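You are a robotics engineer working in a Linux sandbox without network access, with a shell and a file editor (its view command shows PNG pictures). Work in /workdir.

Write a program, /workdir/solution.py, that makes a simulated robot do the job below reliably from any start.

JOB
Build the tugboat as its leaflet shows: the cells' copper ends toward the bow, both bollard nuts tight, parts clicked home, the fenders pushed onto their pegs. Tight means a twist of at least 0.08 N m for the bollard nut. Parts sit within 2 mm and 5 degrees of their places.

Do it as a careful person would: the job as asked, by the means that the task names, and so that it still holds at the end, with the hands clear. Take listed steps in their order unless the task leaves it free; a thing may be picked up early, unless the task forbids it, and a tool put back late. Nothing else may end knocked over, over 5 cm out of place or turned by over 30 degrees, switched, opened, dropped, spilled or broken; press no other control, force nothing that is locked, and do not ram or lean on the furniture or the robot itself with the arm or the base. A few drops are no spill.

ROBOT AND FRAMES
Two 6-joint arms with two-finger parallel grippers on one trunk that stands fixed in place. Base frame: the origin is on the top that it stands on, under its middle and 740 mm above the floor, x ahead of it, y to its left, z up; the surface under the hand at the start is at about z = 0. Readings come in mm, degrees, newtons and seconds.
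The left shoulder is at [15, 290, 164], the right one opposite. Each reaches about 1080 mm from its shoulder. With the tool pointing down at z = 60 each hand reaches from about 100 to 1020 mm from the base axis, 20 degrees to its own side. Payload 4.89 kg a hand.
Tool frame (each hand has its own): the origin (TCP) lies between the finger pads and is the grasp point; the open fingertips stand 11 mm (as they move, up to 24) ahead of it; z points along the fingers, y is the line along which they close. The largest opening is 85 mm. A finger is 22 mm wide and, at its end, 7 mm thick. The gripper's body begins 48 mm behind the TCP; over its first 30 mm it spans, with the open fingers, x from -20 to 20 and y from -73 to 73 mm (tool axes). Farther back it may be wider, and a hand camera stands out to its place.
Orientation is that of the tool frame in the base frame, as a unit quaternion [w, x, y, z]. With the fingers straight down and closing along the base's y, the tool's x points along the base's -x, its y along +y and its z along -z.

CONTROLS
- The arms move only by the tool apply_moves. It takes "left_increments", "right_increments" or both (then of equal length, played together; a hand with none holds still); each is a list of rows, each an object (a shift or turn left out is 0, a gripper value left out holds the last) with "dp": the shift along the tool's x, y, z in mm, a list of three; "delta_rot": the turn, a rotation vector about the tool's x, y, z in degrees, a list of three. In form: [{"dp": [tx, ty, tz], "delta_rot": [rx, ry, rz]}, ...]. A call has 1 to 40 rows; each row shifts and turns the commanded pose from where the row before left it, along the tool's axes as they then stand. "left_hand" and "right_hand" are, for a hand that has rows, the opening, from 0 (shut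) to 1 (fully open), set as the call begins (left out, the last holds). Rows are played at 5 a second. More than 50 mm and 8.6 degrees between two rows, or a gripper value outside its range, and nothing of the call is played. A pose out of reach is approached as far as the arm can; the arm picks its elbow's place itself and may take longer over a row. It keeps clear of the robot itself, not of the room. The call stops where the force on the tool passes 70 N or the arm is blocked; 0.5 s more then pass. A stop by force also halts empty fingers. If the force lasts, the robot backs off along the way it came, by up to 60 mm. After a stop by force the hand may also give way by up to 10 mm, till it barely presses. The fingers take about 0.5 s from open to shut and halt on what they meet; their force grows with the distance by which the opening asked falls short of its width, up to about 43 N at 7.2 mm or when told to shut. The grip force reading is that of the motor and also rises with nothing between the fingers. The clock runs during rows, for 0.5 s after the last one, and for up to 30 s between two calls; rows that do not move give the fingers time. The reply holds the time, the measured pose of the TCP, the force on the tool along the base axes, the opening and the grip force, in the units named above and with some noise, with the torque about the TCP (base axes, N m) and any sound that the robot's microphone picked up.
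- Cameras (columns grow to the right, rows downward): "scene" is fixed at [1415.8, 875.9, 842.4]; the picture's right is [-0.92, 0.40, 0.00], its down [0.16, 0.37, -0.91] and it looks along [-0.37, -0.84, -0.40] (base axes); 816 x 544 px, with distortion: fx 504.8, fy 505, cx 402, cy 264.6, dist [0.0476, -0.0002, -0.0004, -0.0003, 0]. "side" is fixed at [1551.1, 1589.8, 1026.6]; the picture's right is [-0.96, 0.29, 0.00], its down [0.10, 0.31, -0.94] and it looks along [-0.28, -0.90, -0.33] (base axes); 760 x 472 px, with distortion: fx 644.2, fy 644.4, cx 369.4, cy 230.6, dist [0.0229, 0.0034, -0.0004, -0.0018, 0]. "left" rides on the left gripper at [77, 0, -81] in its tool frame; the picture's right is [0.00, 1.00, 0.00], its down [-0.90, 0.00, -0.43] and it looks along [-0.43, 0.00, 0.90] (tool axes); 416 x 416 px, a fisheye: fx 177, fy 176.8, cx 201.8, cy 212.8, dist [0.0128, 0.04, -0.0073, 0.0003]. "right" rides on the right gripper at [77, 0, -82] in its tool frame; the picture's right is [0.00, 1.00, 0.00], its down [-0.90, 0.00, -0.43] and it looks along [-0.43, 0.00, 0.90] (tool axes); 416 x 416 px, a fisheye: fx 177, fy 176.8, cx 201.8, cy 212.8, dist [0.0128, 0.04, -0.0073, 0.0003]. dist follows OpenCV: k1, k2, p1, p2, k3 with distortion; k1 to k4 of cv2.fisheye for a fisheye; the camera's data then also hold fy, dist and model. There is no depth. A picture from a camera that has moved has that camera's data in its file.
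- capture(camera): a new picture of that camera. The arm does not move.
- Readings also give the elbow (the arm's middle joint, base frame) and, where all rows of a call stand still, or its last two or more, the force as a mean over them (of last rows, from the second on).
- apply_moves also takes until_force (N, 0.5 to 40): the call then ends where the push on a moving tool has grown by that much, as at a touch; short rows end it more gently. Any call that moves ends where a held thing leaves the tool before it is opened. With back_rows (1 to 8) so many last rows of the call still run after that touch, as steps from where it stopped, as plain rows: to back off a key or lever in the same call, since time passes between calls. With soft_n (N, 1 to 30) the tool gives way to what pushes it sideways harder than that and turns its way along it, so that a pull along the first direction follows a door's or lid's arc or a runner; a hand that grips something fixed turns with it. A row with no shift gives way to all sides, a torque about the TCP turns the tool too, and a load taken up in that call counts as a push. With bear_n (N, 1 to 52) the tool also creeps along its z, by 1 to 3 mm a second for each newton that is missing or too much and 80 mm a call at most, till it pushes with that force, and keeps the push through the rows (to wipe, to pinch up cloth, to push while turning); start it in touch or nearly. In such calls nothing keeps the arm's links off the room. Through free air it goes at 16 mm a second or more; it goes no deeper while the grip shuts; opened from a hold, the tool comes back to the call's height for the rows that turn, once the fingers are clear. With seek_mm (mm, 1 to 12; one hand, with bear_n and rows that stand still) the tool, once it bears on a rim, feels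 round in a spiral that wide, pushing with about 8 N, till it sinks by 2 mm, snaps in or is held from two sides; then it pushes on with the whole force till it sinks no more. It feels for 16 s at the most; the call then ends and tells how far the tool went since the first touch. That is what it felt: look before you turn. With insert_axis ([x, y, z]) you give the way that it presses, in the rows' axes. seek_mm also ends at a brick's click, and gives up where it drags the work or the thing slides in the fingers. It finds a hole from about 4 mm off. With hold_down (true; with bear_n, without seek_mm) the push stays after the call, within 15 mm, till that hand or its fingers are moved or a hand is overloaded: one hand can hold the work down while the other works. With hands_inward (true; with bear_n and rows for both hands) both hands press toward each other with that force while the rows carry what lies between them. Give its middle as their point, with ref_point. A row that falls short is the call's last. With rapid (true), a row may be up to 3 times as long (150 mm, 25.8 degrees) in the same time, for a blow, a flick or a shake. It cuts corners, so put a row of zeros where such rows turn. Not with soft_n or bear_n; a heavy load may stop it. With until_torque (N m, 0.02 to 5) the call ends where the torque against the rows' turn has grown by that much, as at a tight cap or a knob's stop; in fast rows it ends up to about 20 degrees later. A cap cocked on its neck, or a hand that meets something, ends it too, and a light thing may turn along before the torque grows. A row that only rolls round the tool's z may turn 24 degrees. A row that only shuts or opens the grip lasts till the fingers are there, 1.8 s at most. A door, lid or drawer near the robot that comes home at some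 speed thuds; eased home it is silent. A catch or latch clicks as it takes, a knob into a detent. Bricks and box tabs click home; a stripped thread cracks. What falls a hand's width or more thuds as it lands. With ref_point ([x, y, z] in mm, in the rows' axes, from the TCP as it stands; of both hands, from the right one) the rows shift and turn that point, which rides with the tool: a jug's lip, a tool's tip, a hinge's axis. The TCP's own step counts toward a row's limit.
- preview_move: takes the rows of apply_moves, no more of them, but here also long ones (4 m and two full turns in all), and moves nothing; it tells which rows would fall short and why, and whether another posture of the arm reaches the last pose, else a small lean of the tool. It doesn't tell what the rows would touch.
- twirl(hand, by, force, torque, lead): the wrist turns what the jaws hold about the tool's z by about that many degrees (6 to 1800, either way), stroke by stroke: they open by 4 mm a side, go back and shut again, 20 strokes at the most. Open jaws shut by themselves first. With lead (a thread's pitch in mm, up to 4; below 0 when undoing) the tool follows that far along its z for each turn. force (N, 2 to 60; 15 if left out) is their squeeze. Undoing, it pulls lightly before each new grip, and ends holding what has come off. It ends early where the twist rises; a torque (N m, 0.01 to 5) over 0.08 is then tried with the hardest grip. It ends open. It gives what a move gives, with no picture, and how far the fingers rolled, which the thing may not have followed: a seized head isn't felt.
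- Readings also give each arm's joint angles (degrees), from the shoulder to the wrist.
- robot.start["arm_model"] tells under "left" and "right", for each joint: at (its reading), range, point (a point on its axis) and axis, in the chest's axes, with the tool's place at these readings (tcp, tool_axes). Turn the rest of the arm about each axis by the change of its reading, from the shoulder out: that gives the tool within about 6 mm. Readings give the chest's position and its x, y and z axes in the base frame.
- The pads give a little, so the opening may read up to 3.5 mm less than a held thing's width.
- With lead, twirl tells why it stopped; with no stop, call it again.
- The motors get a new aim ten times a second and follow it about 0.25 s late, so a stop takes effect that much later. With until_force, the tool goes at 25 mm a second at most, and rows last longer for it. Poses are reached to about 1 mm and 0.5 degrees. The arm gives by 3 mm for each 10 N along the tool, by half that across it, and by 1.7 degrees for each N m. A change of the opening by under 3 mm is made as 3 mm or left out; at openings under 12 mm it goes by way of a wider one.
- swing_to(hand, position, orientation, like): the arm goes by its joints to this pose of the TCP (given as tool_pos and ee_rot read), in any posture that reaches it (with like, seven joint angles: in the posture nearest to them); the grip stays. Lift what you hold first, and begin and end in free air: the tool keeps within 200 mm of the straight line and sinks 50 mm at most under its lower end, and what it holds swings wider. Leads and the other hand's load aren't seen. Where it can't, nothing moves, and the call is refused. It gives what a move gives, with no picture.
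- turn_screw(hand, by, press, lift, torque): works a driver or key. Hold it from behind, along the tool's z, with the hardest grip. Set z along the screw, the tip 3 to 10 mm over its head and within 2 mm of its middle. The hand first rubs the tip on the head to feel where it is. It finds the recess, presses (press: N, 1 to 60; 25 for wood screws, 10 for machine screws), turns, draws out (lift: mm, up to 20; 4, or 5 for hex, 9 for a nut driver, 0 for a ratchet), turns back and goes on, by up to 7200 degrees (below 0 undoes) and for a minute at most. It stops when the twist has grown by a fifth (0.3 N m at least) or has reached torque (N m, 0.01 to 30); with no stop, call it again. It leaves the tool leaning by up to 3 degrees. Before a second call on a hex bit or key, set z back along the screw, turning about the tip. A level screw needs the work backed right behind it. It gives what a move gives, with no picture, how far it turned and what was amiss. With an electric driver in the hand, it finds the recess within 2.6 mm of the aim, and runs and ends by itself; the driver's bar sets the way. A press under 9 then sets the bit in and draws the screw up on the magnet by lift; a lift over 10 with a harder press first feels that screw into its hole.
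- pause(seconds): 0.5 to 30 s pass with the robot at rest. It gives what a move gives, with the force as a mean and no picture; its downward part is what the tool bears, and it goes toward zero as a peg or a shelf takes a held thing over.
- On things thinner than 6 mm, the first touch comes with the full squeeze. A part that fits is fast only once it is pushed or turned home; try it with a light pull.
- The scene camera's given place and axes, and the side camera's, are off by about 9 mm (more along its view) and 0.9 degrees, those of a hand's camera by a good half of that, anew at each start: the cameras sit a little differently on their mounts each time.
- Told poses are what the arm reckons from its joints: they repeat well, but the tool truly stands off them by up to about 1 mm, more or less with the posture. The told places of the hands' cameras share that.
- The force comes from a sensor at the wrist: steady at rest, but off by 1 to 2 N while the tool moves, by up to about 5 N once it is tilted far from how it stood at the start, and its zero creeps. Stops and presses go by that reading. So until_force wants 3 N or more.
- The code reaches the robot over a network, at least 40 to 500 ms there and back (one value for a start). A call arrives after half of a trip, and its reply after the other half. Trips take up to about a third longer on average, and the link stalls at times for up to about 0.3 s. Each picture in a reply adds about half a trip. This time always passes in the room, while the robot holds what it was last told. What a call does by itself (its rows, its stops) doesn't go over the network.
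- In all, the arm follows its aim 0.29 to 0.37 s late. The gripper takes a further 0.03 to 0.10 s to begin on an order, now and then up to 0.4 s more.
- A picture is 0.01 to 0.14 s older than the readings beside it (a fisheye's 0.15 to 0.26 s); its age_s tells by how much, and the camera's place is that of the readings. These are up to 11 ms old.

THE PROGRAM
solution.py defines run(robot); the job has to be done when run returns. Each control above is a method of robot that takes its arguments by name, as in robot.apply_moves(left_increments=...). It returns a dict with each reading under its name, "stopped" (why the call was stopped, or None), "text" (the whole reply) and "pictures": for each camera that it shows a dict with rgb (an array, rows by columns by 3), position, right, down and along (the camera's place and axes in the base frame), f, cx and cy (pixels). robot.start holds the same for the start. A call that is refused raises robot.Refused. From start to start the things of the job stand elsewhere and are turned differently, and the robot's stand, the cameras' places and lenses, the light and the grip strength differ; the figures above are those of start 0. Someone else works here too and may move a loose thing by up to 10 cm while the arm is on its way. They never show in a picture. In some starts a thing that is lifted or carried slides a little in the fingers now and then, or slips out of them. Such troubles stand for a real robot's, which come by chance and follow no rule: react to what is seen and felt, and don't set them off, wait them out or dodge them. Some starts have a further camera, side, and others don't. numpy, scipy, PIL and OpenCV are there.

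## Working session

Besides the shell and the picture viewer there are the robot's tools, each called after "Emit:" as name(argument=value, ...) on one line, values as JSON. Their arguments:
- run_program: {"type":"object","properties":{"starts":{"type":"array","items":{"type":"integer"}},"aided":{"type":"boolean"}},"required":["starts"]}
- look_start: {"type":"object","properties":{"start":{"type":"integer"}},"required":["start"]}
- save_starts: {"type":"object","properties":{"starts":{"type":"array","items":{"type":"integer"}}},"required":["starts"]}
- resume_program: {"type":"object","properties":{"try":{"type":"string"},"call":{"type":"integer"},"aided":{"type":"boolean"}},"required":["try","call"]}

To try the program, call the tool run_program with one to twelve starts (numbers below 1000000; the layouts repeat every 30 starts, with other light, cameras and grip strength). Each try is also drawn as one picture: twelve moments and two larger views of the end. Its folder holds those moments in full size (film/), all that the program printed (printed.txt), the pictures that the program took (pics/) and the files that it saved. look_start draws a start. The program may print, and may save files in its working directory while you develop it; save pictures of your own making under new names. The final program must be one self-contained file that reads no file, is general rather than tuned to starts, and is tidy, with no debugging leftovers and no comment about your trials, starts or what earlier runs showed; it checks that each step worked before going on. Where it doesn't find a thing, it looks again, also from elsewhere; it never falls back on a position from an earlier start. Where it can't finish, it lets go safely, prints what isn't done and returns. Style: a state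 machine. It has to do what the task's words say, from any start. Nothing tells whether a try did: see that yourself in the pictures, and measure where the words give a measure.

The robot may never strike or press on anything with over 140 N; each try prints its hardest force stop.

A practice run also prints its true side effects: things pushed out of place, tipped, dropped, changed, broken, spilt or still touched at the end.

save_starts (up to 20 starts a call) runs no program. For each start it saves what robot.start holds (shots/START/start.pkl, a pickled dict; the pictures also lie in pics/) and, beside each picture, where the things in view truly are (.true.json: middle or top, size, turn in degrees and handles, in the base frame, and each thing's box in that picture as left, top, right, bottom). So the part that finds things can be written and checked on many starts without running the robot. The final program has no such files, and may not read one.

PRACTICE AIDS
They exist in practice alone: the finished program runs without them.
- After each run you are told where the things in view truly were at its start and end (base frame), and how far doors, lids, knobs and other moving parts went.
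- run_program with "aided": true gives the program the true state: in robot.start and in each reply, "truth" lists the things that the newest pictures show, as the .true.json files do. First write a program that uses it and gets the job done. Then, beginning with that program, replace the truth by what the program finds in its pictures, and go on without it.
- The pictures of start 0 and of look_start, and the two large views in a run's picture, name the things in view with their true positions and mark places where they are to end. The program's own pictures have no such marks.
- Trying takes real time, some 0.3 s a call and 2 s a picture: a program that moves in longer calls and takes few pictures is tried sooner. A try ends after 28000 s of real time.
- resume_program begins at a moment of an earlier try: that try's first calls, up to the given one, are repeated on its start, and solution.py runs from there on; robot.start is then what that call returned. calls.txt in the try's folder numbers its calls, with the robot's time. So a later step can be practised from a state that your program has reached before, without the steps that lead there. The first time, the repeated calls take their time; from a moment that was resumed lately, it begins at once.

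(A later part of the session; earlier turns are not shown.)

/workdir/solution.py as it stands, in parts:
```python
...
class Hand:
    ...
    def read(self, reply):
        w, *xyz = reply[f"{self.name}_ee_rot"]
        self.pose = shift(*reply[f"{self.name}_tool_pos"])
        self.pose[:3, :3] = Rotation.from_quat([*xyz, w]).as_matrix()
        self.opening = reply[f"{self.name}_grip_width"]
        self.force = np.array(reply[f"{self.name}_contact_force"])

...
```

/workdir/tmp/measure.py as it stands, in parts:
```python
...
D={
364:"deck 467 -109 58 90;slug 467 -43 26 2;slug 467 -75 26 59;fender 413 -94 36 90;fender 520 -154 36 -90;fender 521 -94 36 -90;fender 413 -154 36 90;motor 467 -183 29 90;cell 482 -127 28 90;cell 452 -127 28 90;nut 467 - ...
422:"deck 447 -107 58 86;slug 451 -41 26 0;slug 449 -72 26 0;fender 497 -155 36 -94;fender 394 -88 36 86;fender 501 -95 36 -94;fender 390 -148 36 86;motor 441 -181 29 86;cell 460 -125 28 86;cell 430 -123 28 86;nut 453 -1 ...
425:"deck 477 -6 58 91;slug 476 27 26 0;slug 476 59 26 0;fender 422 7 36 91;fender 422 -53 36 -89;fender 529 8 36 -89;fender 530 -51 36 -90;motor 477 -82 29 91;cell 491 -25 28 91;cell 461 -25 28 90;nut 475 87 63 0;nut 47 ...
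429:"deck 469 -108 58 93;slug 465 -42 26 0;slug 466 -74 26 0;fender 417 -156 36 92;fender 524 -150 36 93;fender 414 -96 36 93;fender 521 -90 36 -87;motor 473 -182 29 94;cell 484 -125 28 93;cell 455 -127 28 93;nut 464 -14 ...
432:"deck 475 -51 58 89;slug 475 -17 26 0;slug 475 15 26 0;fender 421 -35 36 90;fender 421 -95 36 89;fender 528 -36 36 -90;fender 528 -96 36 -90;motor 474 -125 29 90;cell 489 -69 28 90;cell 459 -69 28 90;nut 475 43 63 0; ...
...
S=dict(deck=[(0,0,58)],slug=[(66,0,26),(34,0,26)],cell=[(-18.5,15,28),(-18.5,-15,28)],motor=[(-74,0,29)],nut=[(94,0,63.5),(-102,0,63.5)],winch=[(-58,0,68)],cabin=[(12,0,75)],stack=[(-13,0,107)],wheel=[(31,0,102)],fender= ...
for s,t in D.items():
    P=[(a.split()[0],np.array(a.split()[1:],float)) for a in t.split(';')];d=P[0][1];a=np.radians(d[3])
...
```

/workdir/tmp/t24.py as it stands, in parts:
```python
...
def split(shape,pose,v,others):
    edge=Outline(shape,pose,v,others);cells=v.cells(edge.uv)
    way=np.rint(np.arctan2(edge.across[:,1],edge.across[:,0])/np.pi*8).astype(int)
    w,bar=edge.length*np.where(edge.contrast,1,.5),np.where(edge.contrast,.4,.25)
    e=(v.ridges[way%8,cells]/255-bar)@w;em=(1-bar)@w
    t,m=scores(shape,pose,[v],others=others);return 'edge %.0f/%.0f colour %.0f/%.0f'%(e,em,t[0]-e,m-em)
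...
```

View /workdir/tmp/a1.png

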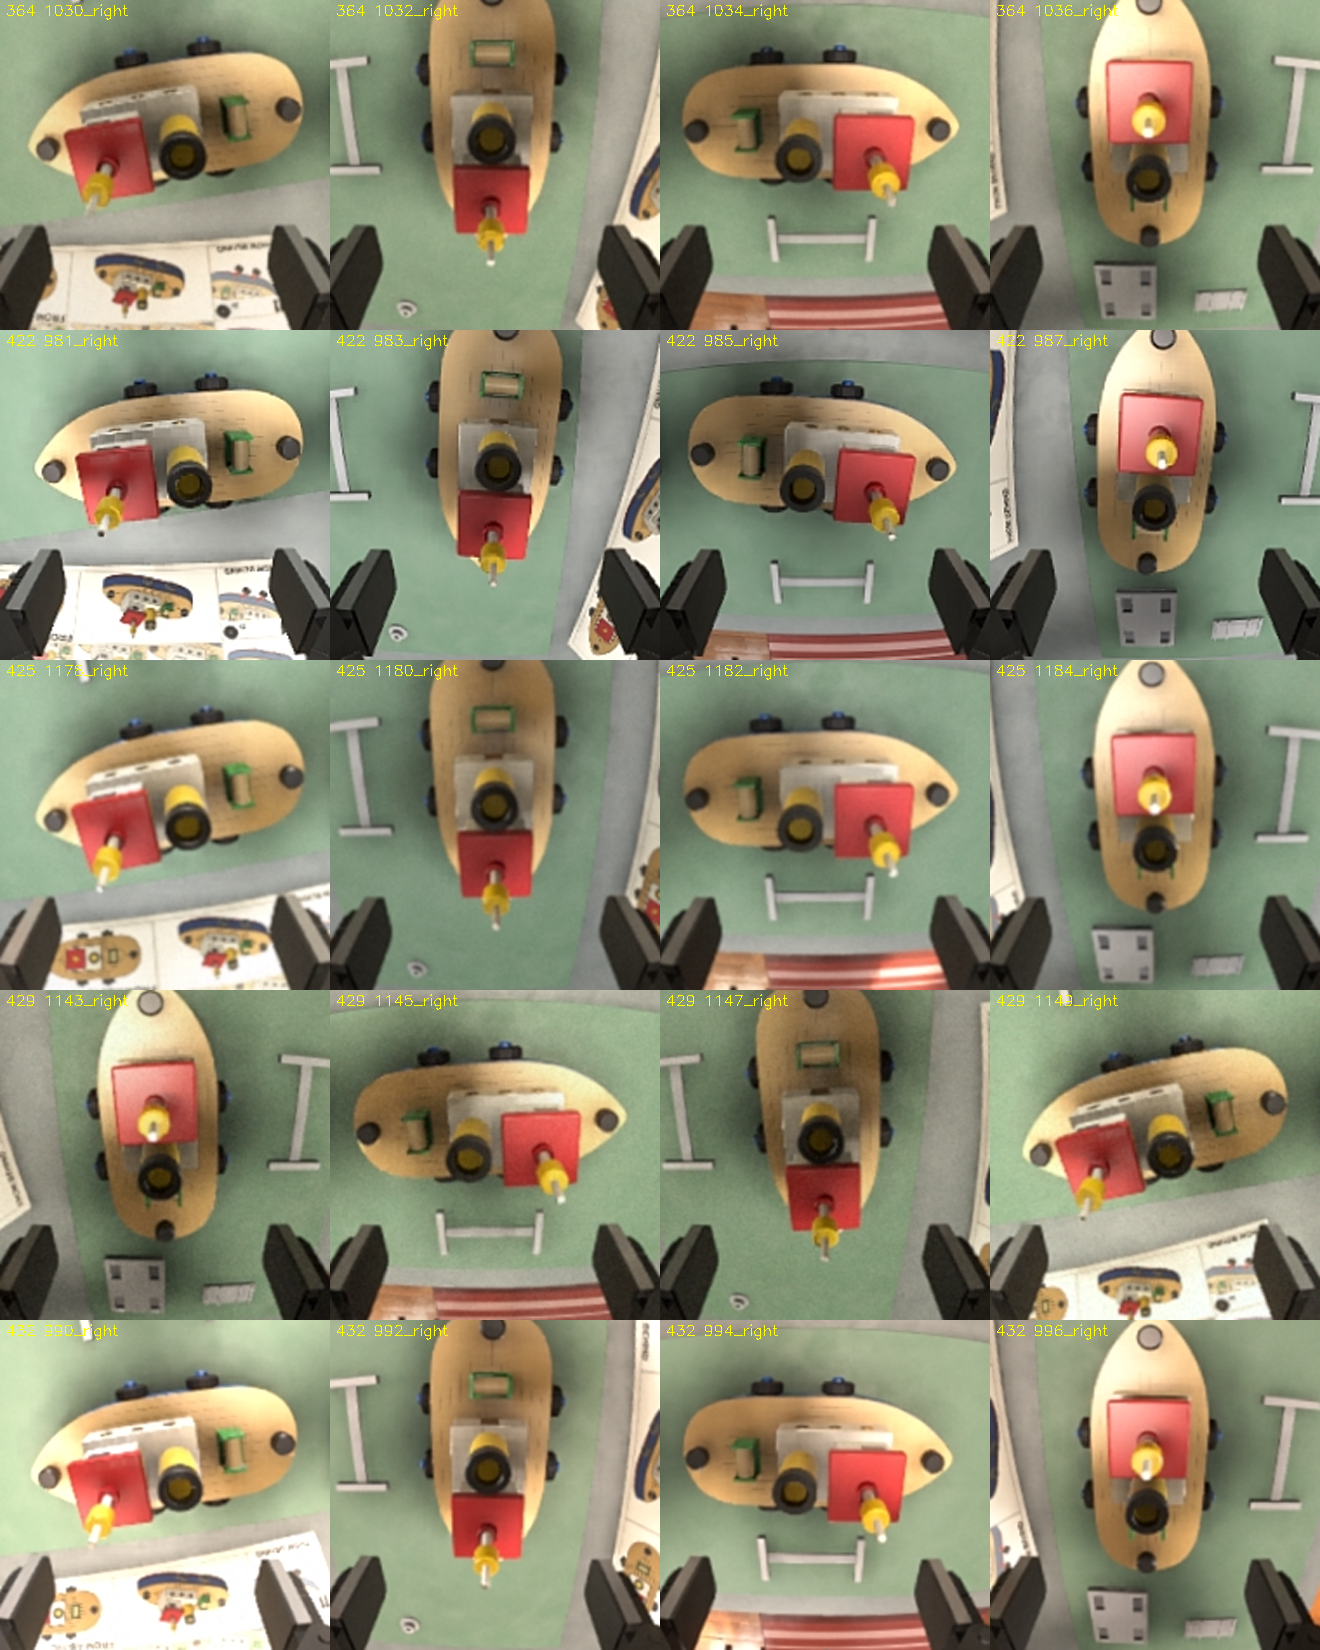

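View /workdir/tmp/a2.png

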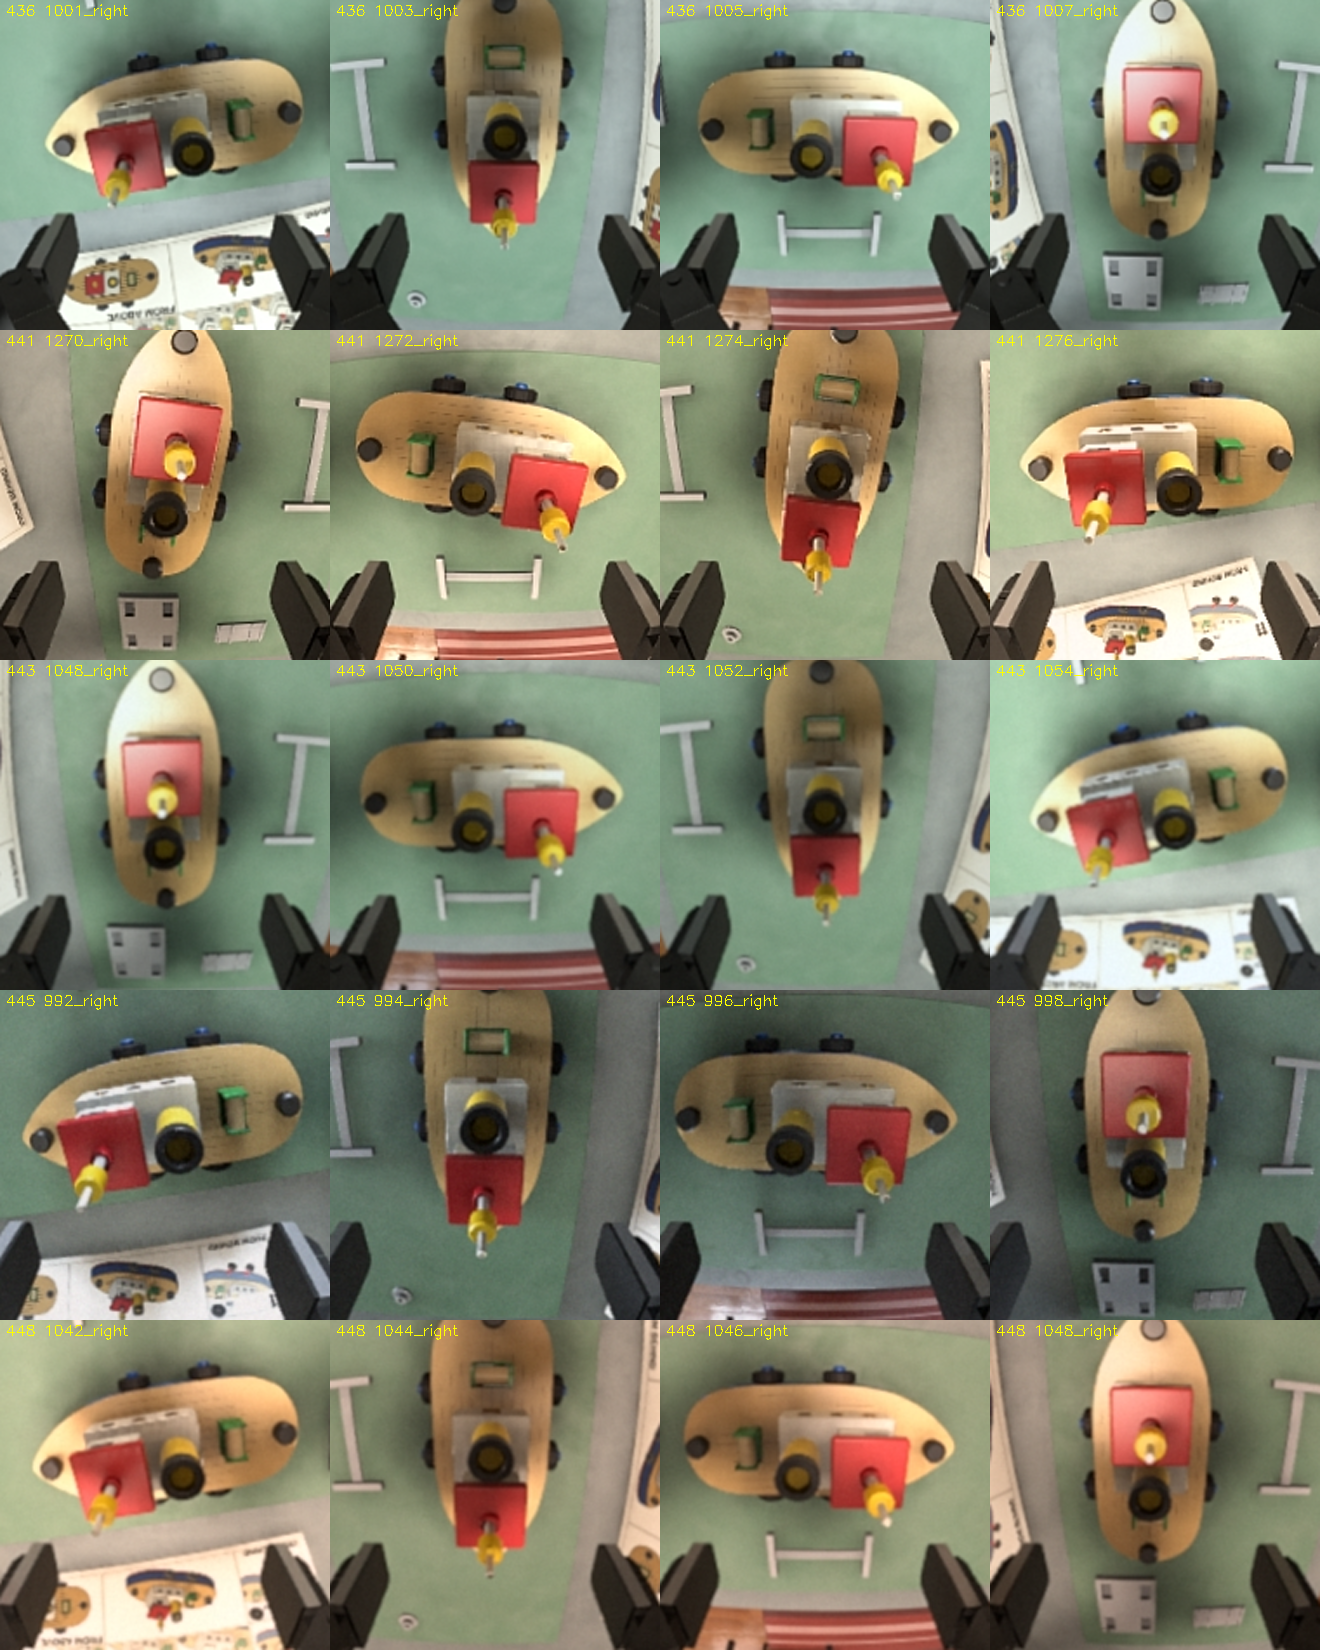

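```bash
cd /workdir && export OMP_NUM_THREADS=1 OPENBLAS_NUM_THREADS=1; cat > tmp/measure2.py <<'E'
src=open('tmp/measure.py').read();exec(src[:src.index('for s,t in D.items()')])
from scipy.optimize import least_squares
def Rz(a): a=np.radians(a);return np.array([[np.cos(a),-np.sin(a),0],[np.sin(a),np.cos(a),0],[0,0,1]])
for s,t in D.items():
    P=[(a.split()[0],np.array(a.split()[1:],float)) for a in t.split(';')];d=P[0][1]
    seat=[np.array(S[k])[np.linalg.norm(np.array(S[k])-(p[:3]-(d[0],d[1],0))@Rz(d[3]),axis=1).argmin()] for k,p in P]
    off=lambda q:np.array([(p[:3]-(q[0],q[1],0))@Rz(q[2])-z for (k,p),z in zip(P,seat)])
    rigid=np.array([k!='fender' for k,_ in P])
    q=least_squares(lambda q:off(q)[rigid,:2].ravel(),d[[0,1,3]]).x;e=np.linalg.norm(off(q),axis=1)
    print(s,'boat',q.round(1),'worst other %.1f'%e[rigid].max(),'fenders',e[~rigid].round(1))
E
python tmp/measure2.py; python - <<'E'
import glob,re,cv2,numpy as np,json
ims=[]
for d in sorted(glob.glob('/workdir/runs/041_start*')):
    im=cv2.imread(d+'/film.png');print(d,im.shape);break
E
grep -c twirl runs/041_start*/calls.txt; grep twirl runs/041_start441/calls.txt | head; cmp solution.py runs/041_start364/solution.py && python -m py_compile solution.py && echo same; sed -n 1,21p solution.py; grep -n "^ *#" solution.py | grep -v -- "-----" | cut -c1-140
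```

```text
364 boat [ 466.9 -108.9   89.9] worst other 0.8 fenders [0.5 0.4 0.6 0.4]
422 boat [ 446.4 -106.6   85.9] worst other 1.1 fenders [0.6 0.3 0.5 0.4]
425 boat [476.3  -6.6  90.5] worst other 1.4 fenders [1.1 1.5 1.1 0.2]
429 boat [ 468.9 -107.9   93. ] worst other 1.1 fenders [0.9 0.7 0.7 0.5]
432 boat [474.7 -50.9  89.5] worst other 1.1 fenders [0.6 0.5 0.5 0.4]
436 boat [467.3  -9.8  89.7] worst other 0.9 fenders [0.7 0.5 0.5 0.2]
441 boat [ 456.2 -103.9   82.7] worst other 0.7 fenders [0.2 0.6 1.4 0.3]
443 boat [473.4 -51.9  90.9] worst other 0.7 fenders [0.5 0.4 0.4 0.4]
445 boat [ 465.7 -100.3   88.8] worst other 1.0 fenders [0.3 0.6 0.5 0.5]
448 boat [417.  -59.2  89.1] worst other 0.9 fenders [0.7 1.  0.2 0.3]
/workdir/runs/041_start364 (1000, 1280, 3)
runs/041_start364/calls.txt:6
runs/041_start422/calls.txt:6
runs/041_start425/calls.txt:6
runs/041_start429/calls.txt:6
runs/041_start432/calls.txt:6
runs/041_start436/calls.txt:7
runs/041_start441/calls.txt:7
runs/041_start443/calls.txt:7
runs/041_start445/calls.txt:7
runs/041_start448/calls.txt:6
407 817.5 s twirl
411 885.1 s twirl
412 945.0 s twirl
413 965.8 s twirl
447 1063.4 s twirl
458 1146.2 s twirl
459 1213.2 s twirl
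same
"""Build the kit tugboat as its leaflet shows.

The parts are found by fitting their shapes to pictures from the hand cameras. A state machine then
takes each part through look, pick, turn over where needed, seat and check, in the leaflet's order.
Lengths are in mm, angles in degrees, forces in N; poses are 4 x 4 matrices.
"""

import contextlib
import functools
import itertools
import re
from collections import Counter
from dataclasses import dataclass, field

import cv2
import numpy as np
from scipy.optimize import least_squares
from scipy.spatial import ConvexHull
from scipy.spatial.distance import cdist
from scipy.spatial.transform import Rotation

23:# Poses and solids
228:# The shapes of the hand and the kit. The boat's x points to the bow, its y to port.
447:# Pictures, and fitting shapes to them
450:# How the paints look under neutral light. A colour is given by its redness, its yellowness and its
451:# brightness against the surroundings; a paint by streaks: share, both ends, spread of tint and light.
452:# Steel that is seen against the hull mirrors its blue.
842:# Finding things
1155:# The arms
1341:# What is known to be on the bench, and getting about over it
1463:# Choosing how to hold a part
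1749:# The state machine
1870:    # Getting to know the bench
1970:    # Taking a part
2182:    # Seating it
2362:    # When things go wrong, and the end
```

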